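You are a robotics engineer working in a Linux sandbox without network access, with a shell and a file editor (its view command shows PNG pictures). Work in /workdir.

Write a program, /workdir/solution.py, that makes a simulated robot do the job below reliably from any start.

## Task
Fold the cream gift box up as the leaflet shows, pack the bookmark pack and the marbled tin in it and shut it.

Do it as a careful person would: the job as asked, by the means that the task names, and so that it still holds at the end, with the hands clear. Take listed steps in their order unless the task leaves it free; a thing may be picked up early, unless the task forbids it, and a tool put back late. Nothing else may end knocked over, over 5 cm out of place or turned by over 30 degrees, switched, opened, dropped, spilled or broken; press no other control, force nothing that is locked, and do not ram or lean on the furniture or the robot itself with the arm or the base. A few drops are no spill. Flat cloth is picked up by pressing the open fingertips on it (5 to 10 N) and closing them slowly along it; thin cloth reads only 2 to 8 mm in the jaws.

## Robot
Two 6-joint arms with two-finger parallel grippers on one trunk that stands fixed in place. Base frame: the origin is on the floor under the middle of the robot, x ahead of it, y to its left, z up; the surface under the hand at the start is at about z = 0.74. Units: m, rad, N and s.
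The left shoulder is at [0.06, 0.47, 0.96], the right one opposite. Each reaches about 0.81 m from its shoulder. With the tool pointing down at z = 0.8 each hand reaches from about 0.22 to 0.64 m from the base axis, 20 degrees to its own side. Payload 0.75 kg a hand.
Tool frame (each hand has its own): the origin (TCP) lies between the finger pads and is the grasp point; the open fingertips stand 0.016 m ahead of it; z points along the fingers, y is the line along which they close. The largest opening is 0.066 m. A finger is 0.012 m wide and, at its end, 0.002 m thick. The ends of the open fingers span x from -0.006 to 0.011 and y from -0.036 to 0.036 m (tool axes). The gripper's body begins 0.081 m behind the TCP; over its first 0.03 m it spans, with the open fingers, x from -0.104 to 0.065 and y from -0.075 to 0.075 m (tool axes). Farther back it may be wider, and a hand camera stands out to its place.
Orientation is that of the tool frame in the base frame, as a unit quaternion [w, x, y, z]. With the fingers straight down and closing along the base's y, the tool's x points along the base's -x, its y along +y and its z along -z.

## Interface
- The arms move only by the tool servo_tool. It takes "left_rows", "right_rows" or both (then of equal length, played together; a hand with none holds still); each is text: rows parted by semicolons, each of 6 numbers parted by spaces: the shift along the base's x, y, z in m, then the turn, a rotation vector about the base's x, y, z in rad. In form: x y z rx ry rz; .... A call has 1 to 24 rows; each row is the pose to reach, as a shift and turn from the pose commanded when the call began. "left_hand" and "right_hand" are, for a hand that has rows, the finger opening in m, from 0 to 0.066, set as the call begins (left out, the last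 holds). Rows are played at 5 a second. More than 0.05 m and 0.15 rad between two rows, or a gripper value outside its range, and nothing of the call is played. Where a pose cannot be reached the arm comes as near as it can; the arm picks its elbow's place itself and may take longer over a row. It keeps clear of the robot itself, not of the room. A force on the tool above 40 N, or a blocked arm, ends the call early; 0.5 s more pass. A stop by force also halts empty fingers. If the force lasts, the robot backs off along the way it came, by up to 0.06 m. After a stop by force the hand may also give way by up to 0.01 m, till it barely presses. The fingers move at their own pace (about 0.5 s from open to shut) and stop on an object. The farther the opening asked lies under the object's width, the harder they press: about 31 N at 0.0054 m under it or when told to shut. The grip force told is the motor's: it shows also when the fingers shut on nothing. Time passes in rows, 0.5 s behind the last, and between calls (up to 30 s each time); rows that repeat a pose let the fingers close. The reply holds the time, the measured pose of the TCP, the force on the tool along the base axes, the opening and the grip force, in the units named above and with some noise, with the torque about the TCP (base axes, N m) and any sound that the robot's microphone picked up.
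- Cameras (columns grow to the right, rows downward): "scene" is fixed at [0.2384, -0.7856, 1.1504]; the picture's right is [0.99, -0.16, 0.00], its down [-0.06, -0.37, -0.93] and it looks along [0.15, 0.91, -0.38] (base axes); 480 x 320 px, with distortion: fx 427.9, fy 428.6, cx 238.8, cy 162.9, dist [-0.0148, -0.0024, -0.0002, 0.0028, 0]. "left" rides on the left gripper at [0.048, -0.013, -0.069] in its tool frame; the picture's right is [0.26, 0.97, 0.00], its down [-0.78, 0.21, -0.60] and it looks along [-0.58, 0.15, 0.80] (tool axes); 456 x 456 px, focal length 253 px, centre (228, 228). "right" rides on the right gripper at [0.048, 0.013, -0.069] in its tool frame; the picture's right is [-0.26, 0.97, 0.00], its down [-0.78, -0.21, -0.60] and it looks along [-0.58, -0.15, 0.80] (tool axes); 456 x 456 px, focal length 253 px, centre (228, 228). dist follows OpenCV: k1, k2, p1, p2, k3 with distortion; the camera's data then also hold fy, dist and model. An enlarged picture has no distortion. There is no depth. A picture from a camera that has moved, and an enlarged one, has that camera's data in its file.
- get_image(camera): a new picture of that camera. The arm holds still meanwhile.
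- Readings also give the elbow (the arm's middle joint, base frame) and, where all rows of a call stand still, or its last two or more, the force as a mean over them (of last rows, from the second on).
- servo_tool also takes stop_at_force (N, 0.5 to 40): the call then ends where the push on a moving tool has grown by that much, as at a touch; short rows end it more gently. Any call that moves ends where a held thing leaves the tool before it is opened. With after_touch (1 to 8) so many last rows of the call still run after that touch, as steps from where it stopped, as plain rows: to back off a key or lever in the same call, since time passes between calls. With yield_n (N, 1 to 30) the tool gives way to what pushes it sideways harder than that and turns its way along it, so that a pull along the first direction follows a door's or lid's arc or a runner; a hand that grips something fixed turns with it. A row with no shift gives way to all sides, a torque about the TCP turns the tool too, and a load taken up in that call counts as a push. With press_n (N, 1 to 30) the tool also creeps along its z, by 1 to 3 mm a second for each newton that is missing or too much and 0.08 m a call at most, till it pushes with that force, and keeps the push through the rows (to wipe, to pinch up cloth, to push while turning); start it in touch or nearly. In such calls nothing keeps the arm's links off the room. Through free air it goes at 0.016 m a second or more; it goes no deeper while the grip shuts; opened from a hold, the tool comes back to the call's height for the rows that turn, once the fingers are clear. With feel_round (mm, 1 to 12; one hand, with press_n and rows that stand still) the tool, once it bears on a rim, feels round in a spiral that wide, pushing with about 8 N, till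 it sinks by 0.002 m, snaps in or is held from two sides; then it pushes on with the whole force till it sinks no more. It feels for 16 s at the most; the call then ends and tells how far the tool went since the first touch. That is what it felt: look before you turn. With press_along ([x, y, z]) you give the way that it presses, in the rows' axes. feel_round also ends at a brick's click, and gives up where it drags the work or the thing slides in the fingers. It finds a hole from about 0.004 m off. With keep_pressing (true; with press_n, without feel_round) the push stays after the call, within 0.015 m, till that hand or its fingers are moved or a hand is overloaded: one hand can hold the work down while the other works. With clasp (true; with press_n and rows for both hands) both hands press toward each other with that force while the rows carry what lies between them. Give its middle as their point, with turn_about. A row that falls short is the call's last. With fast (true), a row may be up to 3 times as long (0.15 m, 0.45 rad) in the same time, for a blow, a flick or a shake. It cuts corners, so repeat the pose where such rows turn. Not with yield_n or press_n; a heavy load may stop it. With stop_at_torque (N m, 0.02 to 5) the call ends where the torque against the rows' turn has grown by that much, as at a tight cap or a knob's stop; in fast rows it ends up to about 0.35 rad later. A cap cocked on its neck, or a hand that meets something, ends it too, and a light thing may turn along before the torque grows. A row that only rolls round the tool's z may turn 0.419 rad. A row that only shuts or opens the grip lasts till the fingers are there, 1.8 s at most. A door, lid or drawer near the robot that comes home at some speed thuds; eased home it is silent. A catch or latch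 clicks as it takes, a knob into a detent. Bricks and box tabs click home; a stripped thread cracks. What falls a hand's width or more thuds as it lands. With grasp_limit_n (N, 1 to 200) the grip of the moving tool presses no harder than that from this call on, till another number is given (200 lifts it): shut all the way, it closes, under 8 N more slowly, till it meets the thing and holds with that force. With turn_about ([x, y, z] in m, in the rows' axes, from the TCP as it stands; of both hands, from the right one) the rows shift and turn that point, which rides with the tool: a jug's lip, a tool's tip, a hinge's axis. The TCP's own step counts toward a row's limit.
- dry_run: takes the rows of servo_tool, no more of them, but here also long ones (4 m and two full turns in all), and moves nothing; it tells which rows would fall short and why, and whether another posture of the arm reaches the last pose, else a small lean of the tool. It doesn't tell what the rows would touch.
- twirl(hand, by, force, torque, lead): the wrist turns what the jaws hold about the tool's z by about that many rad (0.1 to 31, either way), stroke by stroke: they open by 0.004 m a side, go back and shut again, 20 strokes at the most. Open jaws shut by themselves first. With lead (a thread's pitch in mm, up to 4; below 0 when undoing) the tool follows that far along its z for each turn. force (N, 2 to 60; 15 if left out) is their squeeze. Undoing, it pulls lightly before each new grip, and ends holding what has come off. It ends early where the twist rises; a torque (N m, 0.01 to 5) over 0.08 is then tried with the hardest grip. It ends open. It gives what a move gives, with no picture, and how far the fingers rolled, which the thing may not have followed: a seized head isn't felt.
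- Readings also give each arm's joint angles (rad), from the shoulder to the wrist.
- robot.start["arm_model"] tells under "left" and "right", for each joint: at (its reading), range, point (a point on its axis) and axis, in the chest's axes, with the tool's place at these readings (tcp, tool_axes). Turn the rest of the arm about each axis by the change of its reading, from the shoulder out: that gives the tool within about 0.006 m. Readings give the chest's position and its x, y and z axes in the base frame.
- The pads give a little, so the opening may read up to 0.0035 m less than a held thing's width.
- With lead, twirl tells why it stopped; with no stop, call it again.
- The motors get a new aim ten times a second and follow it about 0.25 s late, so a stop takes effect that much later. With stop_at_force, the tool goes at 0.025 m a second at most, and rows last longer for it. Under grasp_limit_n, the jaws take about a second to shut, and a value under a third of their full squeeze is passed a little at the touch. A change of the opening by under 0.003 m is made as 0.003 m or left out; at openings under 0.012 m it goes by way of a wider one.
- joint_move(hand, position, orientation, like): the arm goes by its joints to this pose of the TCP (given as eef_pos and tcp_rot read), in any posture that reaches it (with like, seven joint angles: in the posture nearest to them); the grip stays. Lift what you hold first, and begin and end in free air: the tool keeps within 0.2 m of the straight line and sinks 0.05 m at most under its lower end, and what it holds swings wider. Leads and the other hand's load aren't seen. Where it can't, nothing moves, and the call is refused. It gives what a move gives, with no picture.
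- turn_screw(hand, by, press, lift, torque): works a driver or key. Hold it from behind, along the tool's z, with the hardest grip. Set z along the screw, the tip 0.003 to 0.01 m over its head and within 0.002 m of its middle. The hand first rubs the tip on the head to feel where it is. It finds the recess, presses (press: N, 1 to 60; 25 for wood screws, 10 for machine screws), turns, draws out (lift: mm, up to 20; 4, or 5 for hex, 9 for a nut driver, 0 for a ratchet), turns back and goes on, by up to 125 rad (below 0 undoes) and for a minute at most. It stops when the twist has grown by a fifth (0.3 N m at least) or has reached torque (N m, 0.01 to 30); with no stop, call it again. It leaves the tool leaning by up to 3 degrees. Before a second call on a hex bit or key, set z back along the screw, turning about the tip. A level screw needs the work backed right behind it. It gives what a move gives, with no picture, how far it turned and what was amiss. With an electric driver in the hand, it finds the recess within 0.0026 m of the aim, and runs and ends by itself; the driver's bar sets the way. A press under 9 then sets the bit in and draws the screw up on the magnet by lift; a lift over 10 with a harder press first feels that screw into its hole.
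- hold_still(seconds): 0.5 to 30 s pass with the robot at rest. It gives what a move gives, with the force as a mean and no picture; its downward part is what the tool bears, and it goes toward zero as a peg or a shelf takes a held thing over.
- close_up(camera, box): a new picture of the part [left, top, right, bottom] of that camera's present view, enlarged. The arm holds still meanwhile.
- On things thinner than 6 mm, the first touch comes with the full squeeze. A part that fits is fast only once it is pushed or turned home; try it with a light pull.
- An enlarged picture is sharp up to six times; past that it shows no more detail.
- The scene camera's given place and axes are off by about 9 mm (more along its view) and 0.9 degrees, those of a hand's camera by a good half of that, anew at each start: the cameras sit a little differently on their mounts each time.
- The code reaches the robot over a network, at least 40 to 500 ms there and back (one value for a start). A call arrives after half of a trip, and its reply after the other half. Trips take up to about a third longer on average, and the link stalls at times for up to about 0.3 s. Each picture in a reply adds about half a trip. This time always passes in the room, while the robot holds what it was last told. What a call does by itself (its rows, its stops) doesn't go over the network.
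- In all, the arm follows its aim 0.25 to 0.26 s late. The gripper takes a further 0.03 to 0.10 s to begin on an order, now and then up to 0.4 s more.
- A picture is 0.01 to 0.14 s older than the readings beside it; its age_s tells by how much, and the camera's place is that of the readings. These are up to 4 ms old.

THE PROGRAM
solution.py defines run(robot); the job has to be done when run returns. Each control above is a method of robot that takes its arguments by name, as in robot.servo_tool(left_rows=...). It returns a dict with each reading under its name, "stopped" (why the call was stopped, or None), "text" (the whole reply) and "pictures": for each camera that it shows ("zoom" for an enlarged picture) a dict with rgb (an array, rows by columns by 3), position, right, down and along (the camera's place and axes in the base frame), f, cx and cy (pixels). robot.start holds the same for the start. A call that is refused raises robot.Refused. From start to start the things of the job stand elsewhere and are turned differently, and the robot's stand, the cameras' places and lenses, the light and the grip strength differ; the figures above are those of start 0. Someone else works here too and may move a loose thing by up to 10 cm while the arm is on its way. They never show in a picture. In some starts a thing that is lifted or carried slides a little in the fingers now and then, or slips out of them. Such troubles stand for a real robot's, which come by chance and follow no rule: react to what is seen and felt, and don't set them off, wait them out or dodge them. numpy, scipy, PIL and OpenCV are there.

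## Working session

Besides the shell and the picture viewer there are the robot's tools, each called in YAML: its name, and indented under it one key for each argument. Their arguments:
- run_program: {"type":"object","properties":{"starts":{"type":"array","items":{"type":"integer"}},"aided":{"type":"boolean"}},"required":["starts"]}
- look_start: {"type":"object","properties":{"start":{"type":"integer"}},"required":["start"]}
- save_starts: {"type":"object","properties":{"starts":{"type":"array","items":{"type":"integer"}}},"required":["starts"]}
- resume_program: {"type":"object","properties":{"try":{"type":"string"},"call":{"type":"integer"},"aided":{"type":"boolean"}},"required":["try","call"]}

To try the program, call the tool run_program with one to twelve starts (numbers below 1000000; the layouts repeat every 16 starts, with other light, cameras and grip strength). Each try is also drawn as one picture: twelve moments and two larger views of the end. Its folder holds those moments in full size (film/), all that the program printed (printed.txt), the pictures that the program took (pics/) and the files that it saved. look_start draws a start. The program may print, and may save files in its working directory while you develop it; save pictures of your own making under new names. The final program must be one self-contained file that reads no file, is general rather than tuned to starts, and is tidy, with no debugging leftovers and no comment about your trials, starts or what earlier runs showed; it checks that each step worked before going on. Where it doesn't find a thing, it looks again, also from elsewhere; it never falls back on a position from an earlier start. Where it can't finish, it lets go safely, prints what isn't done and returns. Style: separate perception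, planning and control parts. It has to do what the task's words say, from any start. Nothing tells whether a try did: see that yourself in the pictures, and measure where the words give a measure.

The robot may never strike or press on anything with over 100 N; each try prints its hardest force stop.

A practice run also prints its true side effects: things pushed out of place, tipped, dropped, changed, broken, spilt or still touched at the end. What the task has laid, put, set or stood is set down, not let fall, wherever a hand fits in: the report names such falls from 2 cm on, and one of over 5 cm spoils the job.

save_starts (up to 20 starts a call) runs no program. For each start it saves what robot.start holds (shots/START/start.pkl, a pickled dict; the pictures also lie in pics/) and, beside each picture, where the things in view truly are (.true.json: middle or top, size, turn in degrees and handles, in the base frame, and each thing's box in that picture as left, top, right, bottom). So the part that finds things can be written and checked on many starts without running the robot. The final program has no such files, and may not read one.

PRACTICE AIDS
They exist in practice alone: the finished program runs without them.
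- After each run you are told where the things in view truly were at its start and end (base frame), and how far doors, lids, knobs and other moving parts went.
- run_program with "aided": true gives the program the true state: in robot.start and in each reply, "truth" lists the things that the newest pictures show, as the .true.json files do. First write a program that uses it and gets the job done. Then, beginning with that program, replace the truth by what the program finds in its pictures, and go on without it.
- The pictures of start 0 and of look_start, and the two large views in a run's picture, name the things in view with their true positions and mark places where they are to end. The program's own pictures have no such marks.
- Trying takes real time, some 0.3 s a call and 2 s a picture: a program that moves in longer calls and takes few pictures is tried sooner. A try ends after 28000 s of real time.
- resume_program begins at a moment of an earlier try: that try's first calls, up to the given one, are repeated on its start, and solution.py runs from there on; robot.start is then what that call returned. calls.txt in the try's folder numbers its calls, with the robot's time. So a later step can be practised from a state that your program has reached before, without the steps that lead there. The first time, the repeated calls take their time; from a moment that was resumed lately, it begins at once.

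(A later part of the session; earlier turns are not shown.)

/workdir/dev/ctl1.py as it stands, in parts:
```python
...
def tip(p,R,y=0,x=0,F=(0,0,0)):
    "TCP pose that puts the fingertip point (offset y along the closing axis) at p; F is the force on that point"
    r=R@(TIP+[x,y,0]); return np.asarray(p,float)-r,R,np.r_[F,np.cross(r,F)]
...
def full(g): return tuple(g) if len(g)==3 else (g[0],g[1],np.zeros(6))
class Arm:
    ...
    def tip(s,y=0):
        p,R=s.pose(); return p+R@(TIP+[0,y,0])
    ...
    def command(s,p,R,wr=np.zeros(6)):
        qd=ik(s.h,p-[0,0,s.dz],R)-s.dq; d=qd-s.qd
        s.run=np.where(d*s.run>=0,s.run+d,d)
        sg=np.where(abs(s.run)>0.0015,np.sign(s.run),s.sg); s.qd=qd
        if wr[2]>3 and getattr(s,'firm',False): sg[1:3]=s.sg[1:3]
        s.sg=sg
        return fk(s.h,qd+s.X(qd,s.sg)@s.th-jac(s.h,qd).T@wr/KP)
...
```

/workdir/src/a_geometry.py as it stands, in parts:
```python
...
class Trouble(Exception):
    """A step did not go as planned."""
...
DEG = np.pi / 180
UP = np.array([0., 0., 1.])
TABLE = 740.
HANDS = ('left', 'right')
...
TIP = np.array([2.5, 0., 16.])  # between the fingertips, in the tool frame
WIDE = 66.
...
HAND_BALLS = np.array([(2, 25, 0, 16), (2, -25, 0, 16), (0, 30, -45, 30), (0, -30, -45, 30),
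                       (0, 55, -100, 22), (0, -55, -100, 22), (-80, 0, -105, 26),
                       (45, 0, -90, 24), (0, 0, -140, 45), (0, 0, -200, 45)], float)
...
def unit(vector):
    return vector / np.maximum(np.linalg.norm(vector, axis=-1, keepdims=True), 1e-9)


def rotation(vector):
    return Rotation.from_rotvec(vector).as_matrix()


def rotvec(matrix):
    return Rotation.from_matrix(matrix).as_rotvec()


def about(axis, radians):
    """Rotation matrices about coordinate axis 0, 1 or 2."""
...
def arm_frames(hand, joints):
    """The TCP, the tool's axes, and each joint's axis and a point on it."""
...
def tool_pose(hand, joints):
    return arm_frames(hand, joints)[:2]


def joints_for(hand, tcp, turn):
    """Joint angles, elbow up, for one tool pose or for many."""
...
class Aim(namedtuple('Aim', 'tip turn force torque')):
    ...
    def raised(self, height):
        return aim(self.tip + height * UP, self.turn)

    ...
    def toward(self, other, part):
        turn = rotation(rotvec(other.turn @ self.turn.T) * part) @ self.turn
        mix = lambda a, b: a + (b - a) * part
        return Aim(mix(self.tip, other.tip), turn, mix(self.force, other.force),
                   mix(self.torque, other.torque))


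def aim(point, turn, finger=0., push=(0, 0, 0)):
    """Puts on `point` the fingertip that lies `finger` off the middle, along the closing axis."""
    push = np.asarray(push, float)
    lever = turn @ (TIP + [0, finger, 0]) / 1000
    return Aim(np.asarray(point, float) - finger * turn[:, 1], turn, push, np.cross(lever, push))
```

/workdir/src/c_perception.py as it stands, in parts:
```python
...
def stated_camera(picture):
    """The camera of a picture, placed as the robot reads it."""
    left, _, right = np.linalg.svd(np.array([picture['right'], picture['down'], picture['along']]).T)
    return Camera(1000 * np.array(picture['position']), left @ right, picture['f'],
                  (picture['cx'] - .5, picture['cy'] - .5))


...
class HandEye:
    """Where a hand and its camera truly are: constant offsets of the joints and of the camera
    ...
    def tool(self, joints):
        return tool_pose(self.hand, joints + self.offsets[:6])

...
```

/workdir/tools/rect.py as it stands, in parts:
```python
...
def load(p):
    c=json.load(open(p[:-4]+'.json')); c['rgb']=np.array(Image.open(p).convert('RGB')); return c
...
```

```bash
cd /workdir; for r in 042 044 053 055 056 057; do echo "## $r"; cut -c1-170 runs/${r}_start12/printed.txt | head -48; done; cat dev/e29.py
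```

```text
## 042
148 up68 [ 0.5  0.7 -0.1] [ -0.3 -85.1  84.2] [  -0.7 -118.7   55.7] w44.1 F0 fw=55 iw=16 lbe=76 lfe=77 ls=74 rbe=80 rfe=75 rs=71 wt=34 | d [1.2 1.2] 0.3 t0
149 up88 [-1.6 -1.4 -0.5] [  1.8 -52.8  85.5] [  1.5 -86.6  56.6] w44.5 F0 fw=79 iw=14 lfe=86 rfe=85 wt=30 | d [1.2 1.2] 0.3 t0
150 over1 [-0.9 -0.9 -3.8] [  1.1 -39.1  79.4] [  0.6 -76.6  55.5] w44.5 F1 fw=88 lfe=95 rfe=97 wt=32 | d [1.2 1.2] 0.3 t0
151 over2 [-0.4 -1.2 -1.4] [  0.6 -31.5  59. ] [  0.2 -72.9  41.5] w44.9 F2 fw=86 iw=20 lfe=97 ls=83 rfe=100 rs=82 wt=63 | d [1.2 1.2] 0.3 t0
152  free [  0.3 -32.5  56.2] [  0.1 -74.1  39.3] w44.9 F2 fw=84 lfe=94 rfe=97 rs=84 wt=69 | d [1.2 1.2] 0.3 t0
153 e10 [-0.   1.6  2.3] [  0.2 -32.5  44.7] [ -0.1 -76.3  35. ] w44.9 F2 lfe=89 ls=89 rfe=89 rs=89 wt=88 | d [1.2 1.2] 0.3 t0
154 e30 [0.1 1.9 0.7] [ -0.1 -35.   35. ] [ -0.2 -73.6  34.9] w38.6 F0 iw=34 | d [ 0.4 -2.1] 0.4 t0
STOP stopped in row 2 (right hand): the held thing left the tool; the commanded pose is now the measured one []
155 e60 [ 0.1  0.  -0.8] [ -0.1 -43.4  21.7] [ -0.2 -68.7  23. ] w25.4 F2 fw=89 iw=54 wt=97 | d [ 0.7 -1. ] -0.1 t0
156 pinch [  0.7 -49.6  22.6] [  0.6 -64.4  23. ] w14.8 F28 iw=90 wt=77 | d [1.3 2.1] 0.1 t0
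157 roll [  0.6 -54.9  23. ] [  0.7 -64.3  22. ] w9.4 F28 iw=108 wt=70 | d [1.3 3.1] 0.1 t3
158 roll [ -0.5 -58.1  21.3] [ -0.5 -67.1  22. ] w9.0 F27 fw=90 iw=104 wt=76 | d [-0.4 -0.3] 0.5 t0
159 open [ -0.4 -53.5  10.9] [ -0.4 -77.3  11.1] w23.8 F0  | d [-0.3 -0.4] 0.5 t0
calls 159
## 044
179 left lid wing close [-67.7 185.5   2.3] [-126.9  185.9   -0.1] w59.3 F10 fw=90 iw=98 lbe=75 lfe=90? ls=89 rbe=79 rfe=90 rs=89? wt=80 | d [-0.7  0. ] 0.1 t0
180   roll [-72.1 187.9   3.6] [-103.5  188.    30.5] w41.3 F0 llw=15 | d [-3.5  2.3] 0.4 t0
181   open [-66.7 184.7  52.6] [-124.   184.9   52.9] w57.3 F0  | d [ 1.8 -1.3] -0.1 t0
185 left lid wing close [-67.3 184.5   2.3] [-126.2  185.3    2.5] w58.9 F10  | d [-1.3  0.2] -0.1 t0
186   roll [-71.3 185.8   3.8] [-99.4 186.   34.1] w41.3 F6 llw=83 | d [-1.2  0.2] -0.1 t0
STOP stopped in row 5 (left hand): the held thing left the tool; the commanded pose is now the measured one []
187   over [-66.9 187.4   5.5] [-71.9 187.5  11. ] w7.4 F2 llw=126 | d [ 2.3 -4.3] -3.9 t0
188   held [-62.8 187.2   4.3] [-64.4 187.3   5.9] w2.3 F22 llw=139 | d [ 4.3 -4.9] -4.1 t0
189   back [-83.  184.8  26.4] [-85.  184.8  26.6] w2.0 F33 llw=92 | d [ 0.8 -1.7] -0.5 t5
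190   open [-68.6 185.8  64.6] [-98.  185.9  67.9] w29.6 F0 llw=77 | d [ 0.3 -1.6] -0.5 t0
194 right lid wing close [125.9 187.8  -0.6] [ 67.4 188.2   1.7] w58.5 F10  | d [ 0.8 -0.1] 0.1 t0
195   roll [ 99.9 186.7  29.5] [ 68.3 186.3   3.4] w41.0 F0 rlw=17 | d [ 0.9 -0.2] -0.1 t0
196   open [124.5 185.2  56. ] [ 67.6 185.4  55.3] w56.9 F0  | d [-2.2  0.8] 0.1 t0
200 right lid wing close [124.  185.1   1.7] [ 65.9 185.5   1.7] w58.1 F10  | d [0.2 0. ] -0.1 t0
201   roll [ 93.5 185.8  33.7] [ 65.6 185.9   4.7] w40.2 F4 rlw=90 | d [-0.3  0.6] 0.1 t0
202   over [ 59.8 187.    8.3] [ 58.5 187.    6.9] w2.0 F33 rlw=138 | d [-7.8 -2.4] 3.6 t0
203   held [ 59.9 187.    8.3] [ 58.3 186.9   6.6] w2.3 F21  | d [-7.8 -2.4] 3.6 t0
204   back [ 86.7 185.   31.8] [ 84.7 185.1  31.5] w2.0 F33 rlw=92 | d [-1.1  1.8] -0.7 t5
205   open [ 99.5 184.3  70.3] [ 70.1 184.4  66.7] w29.6 F0 rlw=77 | d [-0.5  0.8] -0.4 t0
209 lid flap close [ -1.5 276.6  -0.6] [ -1.6 215.9   2. ] w60.8 F9  | d [-0.  1.] 0.0 t0
210   roll [ -3.4 251.8  32.3] [ -3.2 217.8   3.5] w44.5 F0 flap=27 | d [-0.6  2.2] 0.1 t0
211   open [  0.6 275.9  53. ] [  0.5 215.1  52.6] w60.8 F0  | d [ 1.5 -0.7] -0.1 t0
215 lid flap close [ -1.6 271.2   2.5] [ -1.7 211.1   2. ] w60.1 F10  | d [-0.1  0.6] 0.1 t0
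216   roll [ -2.5 234.7  27.9] [ -2.4 210.7   2.8] w34.7 F1 flap=110 | d [-0.6  0.8] 0.1 t0
217   over [ -4.5 218.3   8. ] [ -4.3 213.3   2.5] w7.4 F25 flap=163 | d [2.8 3.6] 1.5 t0
218   held [ -4.  217.6   7.6] [ -3.9 212.9   2.5] w7.0 F25  | d [3.6 3. ] 1.6 t0
219   back [ -0.2 237.6  22.6] [ -0.2 231.5  21.8] w6.2 F22 bw=-2 l=-4 | d [ 0.5 69.7] 0.0 t39
220   open [  0.5 249.3  62.9] [  0.4 219.2  59. ] w30.4 F0 bw=0 l=-0 flap=96 | d [-0.4  6.6] -0.3 t0
calls 221
## 053
216 flap close [ -1.6 271.6   2.5] [ -1.3 214.7   2.2] w56.9 F10 fw=90 iw=98 lbe=75 lfe=90 llw=77 ls=89? flap=28 rbe=79 rfe=90 rlw=77 rs=89? wt=80 | d [-0.2  1. ] 0.1 t0
217   roll [ -2.  237.7  27.5] [ -1.9 214.8   3.5] w33.1 F0 flap=107 | d [-0.2  1.1] 0.1 t0
218   open [  0.7 263.5  51.8] [  0.6 212.8  51.3] w50.7 F0 flap=47 | d [ 1. -8.] -0.1 t0
222 left lid wing close [-56.  184.8   2.2] [-102.4  185.2    2.6] w46.4 F0  | d [-1.   0.6] -0.0 t0
223   roll [-59.6 186.7   3.5] [-71.2 186.7  15.7] w16.8 F0 llw=144 | d [-2.1  0.9] 0.0 t0
224   over [-63.9 188.1   3.3] [-68.3 188.1   8.2] w6.6 F27 llw=162 | d [-2.7  0.9] -0.1 t0
227   loose [-54.7 185.3   9.1] [-91.9 185.5  16. ] w37.8 F0 llw=92 | d [ 4.7 -1.6] -0.3 t0
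228   open [-54.7 186.1  55. ] [-104.2  186.    55.2] w49.5 F0  | d [ 4.7 -1.6] -0.3 t0
232 right lid wing close [ 94.9 188.9   1.4] [ 54.7 188.8   1.5] w40.2 F2  | d [-0.7  0.5] 0.1 t0
233   roll [ 60.6 187.    9.1] [ 55.4 187.    3.9] w7.4 F22 rlw=164 | d [-0.5  0.5] 0.2 t0
234   over [ 60.5 187.    9. ] [ 55.4 187.    3.7] w7.4 F21  | d [-0.5  0.5] 0.2 t0
237   loose [ 94.2 186.2  18.6] [ 56.2 186.3  11.6] w38.6 F0 rlw=95 | d [-2.2  0.5] 0.1 t0
238   open [106.3 185.5  57.5] [ 56.  185.6  57.2] w50.3 F0  | d [-2.2  0.5] 0.1 t0
246 lbe fork [-50.9  77.2  31.2] [-49.6  72.3  31.1] w5.1 F0  | d [ 0.1 -0. ] -0.1 t0
247   turned [ 3.3  1.6 -0.1] [-72.2  26.1  30.1] [-76.6  23.6  30.2] w5.1 F1 lbe=155 | d [0.3 0. ] -0.0 t0
248   peak [-4.5 -1.   1.9] [-74.9  24.   28.1] [-78.7  23.   28.1] w3.9 F3 lbe=159 | d [0.3 0. ] -0.0 t0
249   back [-50.6  63.9  24.9] [-50.8  60.8  24.9] w3.1 F0 lbe=91 | d [ 0.1 -0. ] -0.1 t0
250   open [-49.5  75.7  70.8] [-50.4  50.3  70.6] w25.4 F0  | d [0.3 0. ] -0.0 t0
254 rbe fork [51.6 76.9 26.5] [50.  68.5 26.4] w8.6 F0  | d [-0. -0.] -0.1 t0
255   turned [ 0.3 -0.1  1.6] [68.9 27.6 28.4] [72.7 25.5 28.4] w4.3 F0 rbe=150 | d [-0.1  0.2] -0.1 t0
256   peak [3.9 3.8 1.4] [75.4 19.2 28.7] [79.5 18.  28.6] w4.3 F3 rbe=157 | d [ 2.9 -0.9] -1.3 t0
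STOP stopped in row 5 (left hand): the held thing left the tool; the commanded pose is now the measured one []
257   back [62.  30.2 29.2] [64.7 27.8 29.3] w3.5 F1 rbe=136 | d [ 2.8 -0.8] -1.1 t0
258   open [48.8 74.4 69.8] [49.7 49.8 69.6] w24.6 F0 rbe=90 | d [ 2.8 -0.8] -1.1 t0
268 pinch [-86.2 207.8  21.9] [-88.5 207.8  21.9] w2.3 F14 llw=90 | d [0.2 0.3] 0.0 t0
269 p40 [ 0.1 -1.4  2. ] [-86.  149.2 112.7] [-88.3 149.2 112.7] w2.3 F13 bw=40 | d [0.1 0.4] -0.0 t0
270 p80 [-0.4 -1.4  0.3] [-85.5  57.3 140.1] [-87.8  57.3 140.1] w2.3 F12 bw=81 | d [0.3 0.4] 0.1 t0
271 back [-0.1  3.3 -0.9] [-85.7 149.1 113.5] [-88.  149.1 113.5] w2.3 F13 bw=39 | d [0.5 0.4] 0.1 t0
272 rest [-77.8 150.2 161.9] [-98.1 150.2 162.1] w20.3 F0 bw=34 | d [0.7 0.4] -0.0 t0
276 above [  0.2 -55.8  54.9] [  0.2 -55.8  54.9] w0.0 F23  | d [0.1 0. ] -0.0 t0
277 top [  0.9 -55.   49.8] [  0.9 -55.   49.8] w0.0 F23 iw=96 wt=83 | d [0.  0.8] -0.0 t0
278 p82 [ 0.5  1.4 -0.3] [ -0.5 101.2  91.8] [ -0.4  53.9 134.3] w63.6 F0 bw=90 iw=93 l=8 wt=86 | d [0.2 0.9] -0.2 t1
279 l50 [ 1.4  2.8 -1.6] [-1.2 78.6 49.3] [-1.5 26.2 86.1] w64.0 F1 l=48 | d [0.4 0.8] -0.4 t0
280 l62 [ 1.2 -0.4  2.3] [-1.  71.6 38.7] [-1.5 19.2 75.5] w64.0 F0 l=60 | d [0.4 0.8] -0.4 t0
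280 R [  1.1 -54.8  49.3] [  1.1 -54.8  49.3] w0.0 F23  | d [0.4 0.8] -0.4 t0
calls 281
## 055
282 R up [  0.5 -56.2  49.7] [  0.5 -56.2  49.7] w0.0 F23 bw=90 fw=89 iw=91 lbe=90 lfe=90? llw=90 ls=89 l=60 flap=46 rbe=90 rfe=90? rlw=94 rs=89 wt=88 | d [ 0.2 -0.8] 0.1
283 R over [ -0.6 -71.8 110.9] [ -0.6 -71.8 110.9] w0.0 F23  | d [ 0.4 -0.8] 0.1 t0
283 L [-1.1 70.  39. ] [-1.4 17.6 75.7] w64.0 F0  | d [ 0.4 -0.8] 0.1 t0
284 f77 [-1.   1.   1.6] [  1.  -62.   89.9] [  1.  -62.   89.9] w0.0 F23 flap=71 | d [0. 0.] 0.0 t0
284 L [-1.3 70.5 38.8] [-1.6 18.4 75.3] w63.6 F0  | d [0. 0.] 0.0 t0
285 f102 [ 0.4 -1.1 -1.6] [ -0.4 -53.5  74.2] [ -0.4 -53.5  74.2] w0.0 F23 l=67 flap=93 | d [0.5 2. ] -0.5 t0
285 L [ 1.  -0.7  2.7] [-1.  70.9 34.6] [-1.1 18.3 71. ] w64.0 F1  | d [0.5 2. ] -0.5 t0
286 l72 [ 1.6 -1.8 -0.3] [ -1.6 -53.8  60. ] [ -1.6 -53.8  60. ] w0.0 F23 flap=101 | d [1.3 1.7] -0.7 t0
286 L [-0.6 -1.5 -0.4] [ 0.9 69.3 32.3] [ 0.3 16.8 69. ] w64.0 F1  | d [1.3 1.7] -0.7 t0
287 l76 [ 2.7 -1.8 -0.5] [ -2.7 -56.2  51.9] [ -2.7 -56.2  51.9] w0.0 F22 l=72 | d [2.  0.7] -0.9 t0
287 L [-2.1 -2.4 -0.2] [ 2.3 69.1 28.4] [ 2.  16.3 65.2] w64.4 F1  | d [2.  0.7] -0.9 t0
289 out [  -2.4 -111.5   73.3] [  -2.4 -111.5   73.3] w0.0 F23 bw=86 l=78 flap=92 | d [ -1.9 -11.4] -0.5 t0
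290 home [2.9 4.3 1.3] [-2.7 59.7 13. ] [-3.   7.2 49.5] w64.0 F1 bw=87 l=92 flap=87 | d [ -1.4 -11. ] -0.8 t0
calls 291
## 056
292 off [ -2.2 111.8 100.1] [ -1.3  59.5 136.2] w63.6 F0 bw=87 fw=89 iw=91 lbe=89 lfe=90? llw=90 ls=89 l=92 flap=87 rbe=89 rfe=90? rlw=93 rs=89 wt=88 | d [-0.6  0.2] -0.0
293 wait [ -2.9 112.3 100.6] [ -1.9  59.9 136.6] w63.6 F0  | d [-0.6  0.2] -0.0 t0
92.2 87.3
294 wait [ -3.2 112.6 101. ] [ -2.2  60.3 137.1] w63.6 F0  | d [-0.6  0.2] -0.0 t0
92.2 87.3
295 wait [ -3.1 112.9 101.8] [ -2.1  60.5 137.9] w63.6 F0  | d [-0.6  0.2] -0.0 t0
92.2 87.3
calls 296
## 057
left hand would fall short: row 17, 18, 19, 20, 21, 22, 23, 24 (row 17: the arm would meet the robot's body; short by 0.01 m and 0.0 rad; no clear posture reaches the las
0.0 y=+x 0.745 left hand would fall short: row 17, 18, 19, 20, 21, 22, 23, 24 (row 17: the arm would meet the robot's body; short by 0.01 m and 0.0 rad; no clear pos
0.0 y=+x 0.83 left hand would fall short: row 20, 21, 22, 23, 24 (row 20: the arm would meet the robot's body; short by 0.004 m and 0.0 rad; no clear posture reache
0.0 y=-x 0.745 left hand would fall short: row 17, 18, 19, 20, 21, 22, 23, 24 (row 17: the arm would meet the robot's body; short by 0.013 m and 0.0 rad; no clear po
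0.0 y=-x 0.83 left hand would fall short: row 20, 21, 22, 23, 24 (row 20: the arm would meet the robot's body; short by 0.004 m and 0.0 rad; no clear posture reache
0.0 y=+y 0.745 left hand would fall short: row 19, 20, 21, 22, 23, 24 (row 19: the arm would meet the robot's body; short by 0.012 m and 0.0 rad; no clear posture re
0.0 y=+y 0.83 left hand would fall short: row 23, 24 (row 23: the arm would meet the robot's body; short by 0.005 m and 0.0 rad; no clear posture reaches the last p
0.0 y=+x lean-x20 0.745 left hand would fall short: row 13, 14, 15, 16, 17, 18, 19, 20, 21, 22, 23, 24 (row 13: the arm would meet the robot's body; short by 0.008 m and 
0.0 y=+x lean-x20 0.83 left hand would fall short: row 19, 20, 21, 22, 23, 24 (row 19: the arm would meet the robot's body; short by 0.005 m and 0.0 rad; no clear posture
0.0 y=+y lean-x20 0.745 left hand would fall short: row 15, 16, 17, 18, 19, 20, 21, 22, 23, 24 (row 15: the arm would meet the robot's body; short by 0.01 m and 0.0 rad; 
0.0 y=+y lean-x20 0.83 left hand would fall short: row 23, 24 (row 23: the arm would meet the robot's body; short by 0.006 m and 0.0 rad; no clear posture reaches the las
0.0 y=+y lean-x35 0.745 left hand would fall short: row 13, 14, 15, 16, 17, 18, 19, 20, 21, 22, 23, 24 (row 13: the arm would meet the robot's body; short by 0.006 m and 
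0.0 y=+y lean-x35 0.83 left hand would fall short: row 23, 24 (row 23: the arm would meet the robot's body; short by 0.01 m and 0.0 rad; no clear posture reaches the last
0.1 y=+x 0.745 left hand would fall short: row 17, 18, 19, 20, 21, 22, 23, 24 (row 17: the arm would meet the robot's body; short by 0.01 m and 0.0 rad; no clear pos
0.1 y=+x 0.83 left hand would fall short: row 20, 21, 22, 23, 24 (row 20: the arm would meet the robot's body; short by 0.004 m and 0.0 rad; no clear posture reache
0.1 y=-x 0.745 left hand would fall short: row 17, 18, 19, 20, 21, 22, 23, 24 (row 17: the arm would meet the robot's body; short by 0.013 m and 0.0 rad; no clear po
0.1 y=-x 0.83 left hand would fall short: row 20, 21, 22, 23, 24 (row 20: the arm would meet the robot's body; short by 0.004 m and 0.0 rad; no clear posture reache
0.1 y=+y 0.745 left hand would fall short: row 19, 20, 21, 22, 23, 24 (row 19: the arm would meet the robot's body; short by 0.012 m and 0.0 rad; no clear posture re
0.1 y=+y 0.83 left hand would fall short: row 23, 24 (row 23: the arm would meet the robot's body; short by 0.005 m and 0.0 rad; no clear posture reaches the last p
0.1 y=+x lean-x20 0.745 left hand would fall short: row 13, 14, 15, 16, 17, 18, 19, 20, 21, 22, 23, 24 (row 13: the arm would meet the robot's body; short by 0.008 m and 
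0.1 y=+x lean-x20 0.83 left hand would fall short: row 19, 20, 21, 22, 23, 24 (row 19: the arm would meet the robot's body; short by 0.005 m and 0.0 rad; no clear posture
0.1 y=+y lean-x20 0.745 left hand would fall short: row 15, 16, 17, 18, 19, 20, 21, 22, 23, 24 (row 15: the arm would meet the robot's body; short by 0.01 m and 0.0 rad; 
0.1 y=+y lean-x20 0.83 left hand would fall short: row 23, 24 (row 23: the arm would meet the robot's body; short by 0.006 m and 0.0 rad; no clear posture reaches the las
0.1 y=+y lean-x35 0.745 left hand would fall short: row 13, 14, 15, 16, 17, 18, 19, 20, 21, 22, 23, 24 (row 13: the arm would meet the robot's body; short by 0.006 m and 
0.1 y=+y lean-x35 0.83 left hand would fall short: row 23, 24 (row 23: the arm would meet the robot's body; short by 0.01 m and 0.0 rad; no clear posture reaches the last
0.22 y=+x 0.745 left hand would fall short: row 17, 18, 19, 20, 21, 22, 23, 24 (row 17: the arm would meet the robot's body; short by 0.01 m and 0.0 rad; no clear pos
0.22 y=+x 0.83 left hand would fall short: row 20, 21, 22, 23, 24 (row 20: the arm would meet the robot's body; short by 0.004 m and 0.0 rad; no clear posture reache
0.22 y=-x 0.745 left hand would fall short: row 17, 18, 19, 20, 21, 22, 23, 24 (row 17: the arm would meet the robot's body; short by 0.013 m and 0.0 rad; no clear po
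0.22 y=-x 0.83 left hand would fall short: row 20, 21, 22, 23, 24 (row 20: the arm would meet the robot's body; short by 0.004 m and 0.0 rad; no clear posture reache
0.22 y=+y 0.745 left hand would fall short: row 19, 20, 21, 22, 23, 24 (row 19: the arm would meet the robot's body; short by 0.013 m and 0.0 rad; no clear posture re
0.22 y=+y 0.83 left hand would fall short: row 23, 24 (row 23: the arm would meet the robot's body; short by 0.005 m and 0.0 rad; no clear posture reaches the last p
0.22 y=+x lean-x20 0.745 left hand would fall short: row 13, 14, 15, 16, 17, 18, 19, 20, 21, 22, 23, 24 (row 13: the arm would meet the robot's body; short by 0.008 m and
0.22 y=+x lean-x20 0.83 left hand would fall short: row 19, 20, 21, 22, 23, 24 (row 19: the arm would meet the robot's body; short by 0.005 m and 0.0 rad; no clear postur
0.22 y=+y lean-x20 0.745 left hand would fall short: row 15, 16, 17, 18, 19, 20, 21, 22, 23, 24 (row 15: the arm would meet the robot's body; short by 0.011 m and 0.0 rad
0.22 y=+y lean-x20 0.83 left hand would fall short: row 23, 24 (row 23: the arm would meet the robot's body; short by 0.006 m and 0.0 rad; no clear posture reaches the la
0.22 y=+y lean-x35 0.745 left hand would fall short: row 13, 14, 15, 16, 17, 18, 19, 20, 21, 22, 23, 24 (row 13: the arm would meet the robot's body; short by 0.006 m and
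0.22 y=+y lean-x35 0.83 left hand would fall short: row 23, 24 (row 23: the arm would meet the robot's body; short by 0.01 m and 0.0 rad; no clear posture reaches the las
import re
def run(robot):
    b=Bot(robot); park(b,'right'); h='left'; first=True
    for y in (0.0,0.1,0.22):
      for nm,yv,ln in (('y=+x',(1,0),0),('y=-x',(-1,0),0),('y=+y',(0,1),0),('y=+x lean-x20',(1,0),20),('y=+y lean-x20',(0,1),20),('y=+y lean-x35',(0,1),35)):
        for z in (0.745,0.83):
            R=rv([0,-ln*D,0])@down(np.array([yv[0],yv[1],0.])); p0,R0=b.a[h].cmd; rows=[]
            xs=np.arange(.40,.165,-.01)
            for x in xs:
                p=tip([x,y,z],R)[0]; rows.append(' '.join('%.4f'%v for v in np.r_[p-p0,logR(R@R0.T)]))
            try: t=robot.dry_run(left_rows=';'.join(rows))['text']
            except Exception as e: t=str(e)
            if first: print(t); first=False
            print(y,nm,z,t[:150].replace('\n',' | '))
```

```bash
cd /workdir; python3 - <<'E'
import pickle
st=pickle.load(open('runs/038_start12/states.pkl','rb'))
for n in (68,72,73,74,78,79,80,84,85,86,92,140,143,144,145,146):
    d,T,fresh=st[n]
    print(n,[(k,T[k]['now'],k in fresh) for k in ('front wall','wall top','inner wall')])
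s,log=pickle.load(open('runs/038_start12/log.pkl','rb'))
for name,k,r,p in log:
    if r.get('stopped'): print(r['text'][:400]); 
print(log[-3][2]['text'])
E
for r in 033 034 035 037 039 040 041; do echo "## $r"; grep -n -i -E "inner|pass1|lift" runs/${r}_start12/printed.txt | cut -c1-160 | head -8; done
```

```text
68 [('front wall', 0.1, True), ('wall top', -0.1, False), ('inner wall', -0.0, True)]
72 [('front wall', -0.1, True), ('wall top', 0.5, True), ('inner wall', -0.0, True)]
73 [('front wall', -0.1, True), ('wall top', 0.7, True), ('inner wall', -0.4, True)]
74 [('front wall', -0.0, True), ('wall top', 0.9, True), ('inner wall', -0.4, True)]
78 [('front wall', -0.1, True), ('wall top', 0.9, True), ('inner wall', 0.0, True)]
79 [('front wall', -0.1, True), ('wall top', 1.5, True), ('inner wall', -1.4, True)]
80 [('front wall', -0.1, True), ('wall top', 2.6, True), ('inner wall', -1.2, True)]
84 [('front wall', -0.1, True), ('wall top', 2.5, True), ('inner wall', -0.8, True)]
85 [('front wall', -0.1, True), ('wall top', 2.6, True), ('inner wall', -1.1, True)]
86 [('front wall', -0.1, True), ('wall top', 3.4, True), ('inner wall', -1.1, True)]
92 [('front wall', -0.1, False), ('wall top', 3.4, True), ('inner wall', -1.1, True)]
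140 [('front wall', 0.0, True), ('wall top', 3.9, True), ('inner wall', -1.0, True)]
143 [('front wall', 0.0, True), ('wall top', 3.9, True), ('inner wall', -1.0, True)]
144 [('front wall', 0.0, True), ('wall top', 3.9, True), ('inner wall', -1.0, True)]
145 [('front wall', 0.0, True), ('wall top', 3.9, True), ('inner wall', -1.0, True)]
146 [('front wall', 7.5, True), ('wall top', 12.7, True), ('inner wall', 8.1, True)]
time: 217.1
left_eef_pos: [0.4075, 0.1344, 0.7583]
left_tcp_rot: [0.197, 0.68, 0.673, -0.213]
left_ft_force: [-1.4, 1.5, 2.5]
left_wrist_torque: [0.13, -0.13, 0.04]
left_width: 0.0601
left_finger_force: 0.3
left_joint angles: [0.567, 0.663, 0.0, 1.808, 1.014, 0.6, -1.855]
left_elbow: [0.255, 0.3451, 1.1599]
right_eef_pos: [0.4565, -0.0218, 0.7863]
right_tcp_rot: [-0.036, 0.279, 0.96, 0.007]
right_
time: 249.8
left_eef_pos: [0.3916, 0.1562, 0.8334]
left_tcp_rot: [0.211, 0.665, 0.68, -0.226]
left_ft_force: [6.7, -3.7, -4.9]
left_mean force: [6.44, -3.86, -5.18]
left_wrist_torque: [0.0, -0.11, 0.12]
left_width: 0.0601
left_finger_force: 0.0
left_joint angles: [0.532, 0.424, 0.0, 1.941, 0.953, 0.679, -1.754]
left_elbow: [0.213, 0.38, 1.2088]
right_eef_pos: [0.3932, -0.0117, 0.775]
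right_tcp_rot: [0.0, -0.017, 1.0, 0.001]
right_ft_force: [5.7, 8.8, 1.2]
right_mean force: [5.63, 8.79, 2.0]
right_wrist_torque: [-0.02, 0.06, 0.0]
right_width: 0.0082
right_finger_force: 26.9
right_joint angles: [0.942, 0.991, 0.0, 0.918, 0.002, 1.23, 0.908]
right_elbow: [0.2271, -0.241, 1.0749]
right joints allow a turn about the tool's z of: [2.094, -3.84]
chest position: [-0.0001, 0.0001, 0.96]
chest axes: [[1.0, 0.0, 0.0], [0.0, 1.0, 0.0], [0.0, 0.0, 1.0]]
stops so far: 1, the hardest at 40 N
## 033
## 034
## 035
## 037
14:114 inner close [  -0.5 -106.9    3. ] [  -1.  -165.3    0.5] w58.5 F10  | d [ 0.  -1.4] -0.1 t0
17:120 inner close [  -1.1 -105.3    3. ] [  -1.5 -164.6    3. ] w59.3 F10  | d [-0.2 -1.2] -0.2 t0
22:126 inner close [  -9.8 -103.     3.1] [  -8.4 -159.5    3.7] w56.6 F10  | d [-1.1  4.2] -0.1 t0
29:136 pass1 [ -15.4 -167.5   23.5] [ -16.5 -189.5    2.1] w30.8 F0  | d [ 0.1 -0.1] -0.0 t0
## 039
## 040
## 041
```

```bash
cd /workdir; cut -c1-150 runs/037_start12/printed.txt | sed -n 12,34p; cat dev/e13.py | head -30; grep -n "wall top\|inner" dev/e[1-9].py dev/e1[01].py | cut -c1-220 | head; for r in 02[0-9] 03[0-2]; do grep -H -E "wt=|iw=" runs/${r}_start12/printed.txt 2>/dev/null| cut -c1-170 | head -3; done | head -40
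```

```text
107   turned [ 44.3 -39.3  23.8] [ 41.  -42.7  23.7] w4.7 F7 rfe=122 rs=86 | d [-5.8 -4. ] -3.3 t0
109   open [ 56.7 -49.6  72. ] [ 55.9 -74.2  72.1] w24.6 F0 rfe=62 rs=69 | d [-5.8 -4. ] -3.3 t0
114 inner close [  -0.5 -106.9    3. ] [  -1.  -165.3    0.5] w58.5 F10  | d [ 0.  -1.4] -0.1 t0
115   roll [  -0.8 -115.6    4.2] [  -0.7 -155.8   30.4] w48.0 F9 iw=13 wt=25 | d [ 0.  -1.3] -0.1 t0
116   open [   0.7 -105.5   57.3] [   0.6 -169.5   57.5] w64.0 F0 iw=-1 wt=6 | d [3.  7.9] -0.2 t0
120 inner close [  -1.1 -105.3    3. ] [  -1.5 -164.6    3. ] w59.3 F10  | d [-0.2 -1.2] -0.2 t0
STOP None ['right hand out of reach, approached as far as the arm can: row 4 (row 4: joint 2 at its end (1 is at the shoulder); short by 0.004 m and 0
121   roll [  -1.5 -114.8    4.3] [  -1.4 -156.4   29. ] w48.4 F9 iw=12 wt=26 | d [-0.2 -1. ] -0.2 t0
STOP None ['right hand out of reach, approached as far as the arm can: row 1 (row 1: joint 2 at its end (1 is at the shoulder); short by 0.012 m and 0
122   open [   0.  -111.8    3.4] [   0.3 -164.9   35.3] w62.0 F0 iw=-1 wt=7 | d [0.8 1.9] -0.2 t0
126 inner close [  -9.8 -103.     3.1] [  -8.4 -159.5    3.7] w56.6 F10  | d [-1.1  4.2] -0.1 t0
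STOP None ['right hand out of reach, approached as far as the arm can: row 4 (row 4: joint 2 at its end (1 is at the shoulder); short by 0.003 m and 0
127   roll [  -9.7 -109.7    4. ] [  -8.9 -152.2   27.9] w48.8 F9 iw=11 wt=25 | d [-1.1  4.2] -0.1 t0
STOP None ['right hand out of reach, approached as far as the arm can: row 1 (row 1: joint 2 at its end (1 is at the shoulder); short by 0.011 m and 0
128   open [  -9.1 -108.5    3.4] [  -8.2 -162.    34.6] w62.0 F0 iw=-1 wt=8 | d [-0.6  5.1] -0.1 t0
133 hold [-1.1 23.2  6.3] [-1.1 23.2  6.3] w0.0 F20  | d [-10.1 -12. ] -1.0 t0
STOP stopped in row 4 (right hand): the force on the tool passed its limit at 49 N (the readings are from after the stop); the commanded pose is now t
136 pass1 [ -15.4 -167.5   23.5] [ -16.5 -189.5    2.1] w30.8 F0  | d [ 0.1 -0.1] -0.0 t0
138  back [   0.2 -105.1  135. ] [   0.5 -127.7  112.9] w31.6 F0  | d [ 0.5 -0.3] -0.0 t0
STOP stopped in row 5 (right hand): the force on the tool passed its limit at 46 N (the readings are from after the stop); the commanded pose is now t
STOP stopped in row 2 (right hand): the force on the tool passed its limit at 51 N (the readings are from after the stop); the commanded pose is now t
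STOP stopped in row 4 (right hand): the force on the tool passed its limit at 48 N (the readings are from after the stop); the commanded pose is now t
141  up [   0.3 -143.3   33.8] [  -0.4 -178.     1.7] w47.2 F0  | d [0. 0.] 0.0 t0
def run(robot):
    b=Bot(robot); setup12(b); b.call('get_image',camera='scene')
    try:
        frame(b); park(b,'right')
        drag(b,'left',(0,140),(0.385,0.09),0,lean_tool(b,'left',(1,0),(0,15)))
        fold(b,'left','right side',(91.5,15),(1,0),47.2,24)
        fold(b,'left','left side',(-91.5,0),(-1,0),47.2,24)
        shot(b,'scene',W(b,0,0,30),0.15,'sides')
    finally: b.save()
    print(b.errs)
dev/e7.py:12:        claw(b,'right',(0,-120.4),(0,-1),43.9,0,17,30,12,0,-1,N=18,f0=-2.4,name='inner',da=7.5)
dev/e10.py:13:            th=b.T['wall top']['now']+b.T['inner wall']['now']; a=min(61-47.3*np.cos(th*D),24); last=th>25
dev/e10.py:14:            claw(b,'left',(0,-117),(0,-1),47.3,th,a,42,12,0,-1,N=20,squeeze=(22,46) if last else None,hold=4 if last else 0,name='inner')
dev/e11.py:14:            th=b.T['wall top']['now']+b.T['inner wall']['now']; a=min(61-47.3*np.cos(th*D),24); last=th>25
dev/e11.py:15:            claw(b,'left',(0,-117),(0,-1),47.3,th,a,42,12,0,-1,N=20,squeeze=(22,46) if last else None,hold=4 if last else 0,name='inner')
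runs/021_start12/printed.txt:31   roll [   1.  -106.6    4.2] [   1.1 -154.1   32. ] w55.0 F7 iw=14 llw=17 flap=18 rlw=10 rs=14 wt=26 | d [ 0.2 -0.2] 0.0 t0
runs/021_start12/printed.txt:33   open [  1.4 -98.5  42.1] [   1.1 -163.9   42.3] w65.5 F0 llw=17 flap=18 rlw=10 rs=14 wt=8 | d [0.7 8.2] 0.1 t0
runs/021_start12/printed.txt:36 near side down [-78.   43.    2.1] [-143.4   42.9   -0.6] w65.5 F0 llw=17 flap=18 rlw=10? rs=14 wt=8 | d [ 0. -0.] 0.0 t0
runs/030_start12/printed.txt:185 hold [-0.8 23.2  6.4] [-0.8 23.2  6.4] w0.0 F26 fw=49 iw=30 lbe=94 lfe=90? llw=18 ls=86 flap=18 rbe=88 rfe=90? rlw=10 rs=86 wt=81 | d [ 1
runs/030_start12/printed.txt:187  up [  2.9 -15.1  93.7] [  1.8 -64.9  50.5] w65.9 F0 fw=90 iw=29 wt=70 | d [ 0.1 -0.5] -0.1 t0
runs/030_start12/printed.txt:188  over [  1.9 -17.6  66.4] [  1.8 -59.6  49.8] w45.2 F0 fw=86 ls=90 rs=90 wt=92 | d [ 0.5 -0.3] -0.0 t0
```

```bash
cd /workdir; cat > src/e_control.py <<'E'
# ======================================================================================
# Control
# ======================================================================================

STIFFNESS = np.array([70., 290., 250., 35., 130., 8.])  # of the joints, in N m / rad
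ROWS_PER_CALL = 24
FULL_SQUEEZE = 200


def jacobian(hand, joints):
    """How the TCP shifts (in m) and turns with each joint."""
    tcp, _, axes, pivots = arm_frames(hand, joints)
    return np.vstack([np.cross(axes, tcp - pivots).T / 1000, axes.T])


def gravity_torques(hand, joints):
    tcp, turn, axes, pivots = arm_frames(hand, joints)
    centres = np.array([pivots[1:3].mean(0), pivots[2:4].mean(0), tcp - turn @ [10, 0, 115]])
    weights = np.array([7.8, 6.9, 7.4]) * (np.arange(6)[:, None] <= [1, 2, 5])
    return np.einsum('jk,jkn,jn->j', weights, np.cross(centres - pivots[:, None], -UP) / 1000, axes)


def steps_between(first, second, step, turn_step):
    turn = np.linalg.norm(rotvec(second.turn @ first.turn.T)) / DEG
    return int(np.ceil(max(np.linalg.norm(second.tcp - first.tcp) / step, turn / turn_step, 1)))


def subdivided(starts, ends, step, turn_step):
    """Equally many aims for each hand, from after its start up to its end."""
    count = max(steps_between(starts[hand], ends[hand], step, turn_step) for hand in ends)
    return [{hand: starts[hand].toward(ends[hand], k / count) for hand in ends} for k in range(1, count + 1)]


def swing(hand, start, end, count):
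    """Aims on a straight line, along which the roll joint turns evenly and so stays in its range."""
    roll = lambda goal: joints_for(hand, goal.tcp, goal.turn)[5]
    first, last = start.turn[:, 2], end.turn[:, 2]
    tilt = unit(np.cross(first, last)) * np.arccos(np.clip(first @ last, -1, 1))
    aims = []
    for part in np.arange(1, count + 1) / count:
        goal = aim(start.tip + (end.tip - start.tip) * part, rotation(tilt * part) @ start.turn)
        missing = roll(start) + (roll(end) - roll(start)) * part - roll(goal)
        aims.append(aim(goal.tip, goal.turn @ about(2, missing)))
    return aims[:-1] + [end]


class Arm:
    """An arm with soft joints. They stay behind their command by an offset, by sag, by friction
    and by the load; the arm learns the first three as it moves, and commands that much ahead."""

    def __init__(self, hand, start):
        self.hand = hand
        self.read(start)
        self.eye = HandEye(hand, *tool_pose(hand, self.joints), stated_camera(start['pictures'][hand]))
        self.lag = np.r_[np.zeros(6), 0, -1.5, -3, -10, -20, -2, 2.5, 16, 8, 6, 6, 4] / 1000
        self.covariance = np.diag(np.r_[np.zeros(6), .01, 1.5, 3, 10, 15, 3, 1, 4, 3, 3, 3, 3] / 1000) ** 2
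        self.signs, self.trim = np.zeros(6), np.zeros(3)
        self.anchor()

    def read(self, reply):
        turn = Rotation.from_quat(np.roll(reply[self.hand + '_tcp_rot'], -1)).as_matrix()
        self.joints = joints_for(self.hand, 1000 * np.array(reply[self.hand + '_eef_pos']), turn)
        self.opening = 1000 * reply[self.hand + '_width']

    @property
    def pose(self):
        return aim_of_tool(*self.eye.tool(self.joints))

    def balls(self):
        """Centres and radii of balls that fill the hand and the arm."""
        tcp, turn, _, pivots = arm_frames(self.hand, self.joints + self.eye.offsets[:6])
        links = np.vstack([np.linspace(pivots[3], pivots[2], 8), np.linspace(pivots[2], pivots[1], 8)])
        return np.vstack([HAND_BALLS[:, :3] @ turn.T + tcp, links]), np.r_[HAND_BALLS[:, 3], np.full(16, 40)]

    def anchor(self):
        """Follows the robot where it drops its command for the measured pose."""
        self.due, self.run, self.goal = self.joints, np.zeros(6), self.pose
        self.command = self._command(self.joints, np.zeros(6), 0)
        self.covariance[:6, :6] += np.diag([.003] * 3 + [.006] * 3) ** 2

    def command_for(self, goal):
        due = joints_for(self.hand, goal.tcp + self.trim, goal.turn) - self.eye.offsets[:6]
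        change, self.due = due - self.due, due
        self.run = np.where(change * self.run >= 0, self.run + change, change)
        turned = abs(self.run) > .0015
        turned[1:3] &= goal.force[2] > -3
        self.signs = np.where(turned, np.sign(self.run), self.signs)
        load = jacobian(self.hand, due).T @ np.r_[goal.force, goal.torque] / STIFFNESS
        return self._command(due, self.signs, load)

    def learn(self, before):
        """Learns from the joints that came, slowly and freely, from `before` to where they are."""
        behind = joints_for(self.hand, self.command.tcp, self.command.turn) - self.joints
        moved = (abs(self.run) > .012) & ((self.joints - before) * self.signs > .008)
        noises = np.array([1.5, 2, 3, 4, 4, 4]) / 1000
        for terms, lag, noise in zip(self._lag_terms(self.joints, self.signs)[moved], behind[moved], noises[moved]):
            gain = self.covariance @ terms / (terms @ self.covariance @ terms + noise ** 2)
            self.lag += gain * (lag - terms @ self.lag)
            self.covariance -= np.outer(gain, terms @ self.covariance)

    def _command(self, joints, signs, load):
        return aim_of_tool(*tool_pose(self.hand, joints + self._lag_terms(joints, signs) @ self.lag + load))

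    def _lag_terms(self, joints, signs):
        forward = jacobian(self.hand, joints)
        inverse = forward.T @ np.linalg.inv(forward @ forward.T + 1e-6 * np.eye(6))
        return np.c_[inverse[:, :3], inverse[:, 3:] @ tool_pose(self.hand, joints)[1],
                     np.diag(gravity_torques(self.hand, joints)), np.diag(signs)]


class Motion:
    """Moves the two arms."""

    def __init__(self, robot):
        self.robot = robot
        self.arms = {hand: Arm(hand, robot.start) for hand in HANDS}

    def call(self, control, **arguments):
        try:
            reply = getattr(self.robot, control)(**arguments)
        except self.robot.Refused as refusal:
            raise Trouble('the robot refused: %s' % refusal)
        if 'left_eef_pos' in reply:
            for arm in self.arms.values():
                arm.read(reply)
        return reply

    def move(self, paths, openings=None, step=35., turn_step=8.4, hold=0, squeeze=None, lead=None,
             fast=False, carrying=False):
        """Takes hands through their lists of aims, and stays at the last for `hold` rows.
        With `lead`, that part of what a fingertip then misses is added to its next aims."""
        steps, last = [], {hand: self.arms[hand].goal for hand in paths}
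        for k in range(max(map(len, paths.values()))):
            following = {hand: path[min(k, len(path) - 1)] for hand, path in paths.items()}
            steps += subdivided(last, following, step, turn_step)
            last = following
        settings = {hand + '_hand': float(np.clip(opening, 0, WIDE)) / 1000
                    for hand, opening in (openings or {}).items() if opening is not None}
        settings.update({'grasp_limit_n': squeeze} if squeeze else {}, **{'fast': True} if fast else {})
        for hand in paths:
            self.arms[hand].trim *= lead is not None
        steps += [last] * hold
        while steps:
            steps = self._play(steps, settings, carrying)
        for hand in paths:
            arm = self.arms[hand]
            arm.trim = np.clip(arm.trim + (lead or 0) * (last[hand].tip - arm.pose.tip), -12, 12)

    def _play(self, steps, settings, carrying):
        """Plays steps till they end or the robot drops its command, and returns those left over."""
        arms = [self.arms[hand] for hand in steps[0]]
        limits = (148, 25.2) if settings.get('fast') else (49, 8.5)
        rows, owners, last = [], [], {arm.hand: arm.command for arm in arms}
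        for k, goals in enumerate(steps):
            commands = {arm.hand: arm.command_for(goals[arm.hand]) for arm in arms}
            rows += subdivided(last, commands, *limits)
            owners += [k] * (len(rows) - len(owners))
            last = commands
        for arm in arms:
            arm.goal = steps[-1][arm.hand]
        for first in range(0, len(rows), ROWS_PER_CALL):
            chunk = rows[first:first + ROWS_PER_CALL]
            texts = {arm.hand + '_rows': ';'.join(self._row(arm.command, row[arm.hand]) for row in chunk) for arm in arms}
            reply = self.call('servo_tool', **texts, **settings)
            for arm in arms:
                arm.command = chunk[-1][arm.hand]
            if reply['stopped']:
                pressing_hands = {hand: arm.goal for hand, arm in self.arms.items() if arm.goal.force.any()}
                for arm in self.arms.values():
                    arm.anchor()
                if carrying or 'left the tool' not in reply['stopped']:
                    raise Trouble(reply['stopped'])
                row = first + int(re.search(r'row (\d+)|$', reply['stopped']).group(1) or len(chunk)) - 1
                return [{**pressing_hands, **goals} for goals in steps[owners[min(row, len(rows) - 1)]:]]
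            short = [arm for arm in arms if arm.hand + ' hand out of reach' in reply['text']]
            for arm in short:
                arm.anchor()
            if short:
                return steps[owners[first + len(chunk) - 1] + 1:]
        return []

    @staticmethod
    def _row(origin, command):
        numbers = np.r_[(command.tcp - origin.tcp) / 1000, rotvec(command.turn @ origin.turn.T)]
        return ' '.join('%.5f' % number for number in numbers)

    def travel(self, goals, floor, openings=None, signs=None):
        """Brings free hands to their aims, keeping above `floor` on the way. They arrive slowly:
        from above, or with the joints turning as `signs` says."""
        ends = {}
        for hand, goal in goals.items():
            ends[hand] = goal.raised(22)
            if signs is not None:
                ends[hand] = aim_of_tool(*tool_pose(hand, joints_for(hand, goal.tcp, goal.turn) - .035 * signs))
        above = lambda goal: goal.raised(max(0, floor - goal.tip[2]))
        starts = {hand: above(self.arms[hand].goal) for hand in goals}
        count = max(self._swing_rows(hand, starts[hand], above(ends[hand])) for hand in goals)
        self.move({hand: [starts[hand]] + swing(hand, starts[hand], above(ends[hand]), count) + [ends[hand]]
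                   for hand in goals}, openings, step=75, turn_step=25, squeeze=FULL_SQUEEZE, fast=True)
        before = {hand: self.arms[hand].joints for hand in goals}
        self.move({hand: [goal] for hand, goal in goals.items()}, step=8, turn_step=1.5)
        for hand, goal in goals.items():
            if self.arms[hand].goal is not None and np.allclose(self.arms[hand].goal.tip, goal.tip):
                self.arms[hand].learn(before[hand])

    @staticmethod
    def _swing_rows(hand, start, end):
        joints = [joints_for(hand, goal.tcp, goal.turn) for goal in (start, end)]
        return 1 + int(max(np.linalg.norm(end.tip - start.tip) / 60, abs(joints[1] - joints[0]).max() / .3,
                           np.linalg.norm(end.turn[:, 2] - start.turn[:, 2]) / .2))

    def rise(self, hand, height, opening=None):
        """Takes the load off a hand and lifts it straight up, to `height` above the table."""
        goal = self.arms[hand].goal
        self.move({hand: [goal.raised(6), goal.raised(max(12, TABLE + height - goal.tip[2]))]}, {hand: opening})


E
sed -i 's/if self.arms\[hand\].goal is not None and np.allclose/if np.allclose/' src/e_control.py
python3 - <<'E'
p='/workdir/src/a_geometry.py'; s=open(p).read()
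s=s.rstrip('\n')+'''


def aim_of_tool(tcp, turn):
    return aim(tcp + turn @ TIP, turn)


'''
open(p,'w').write(s)
E
```

```text
(no output)
```

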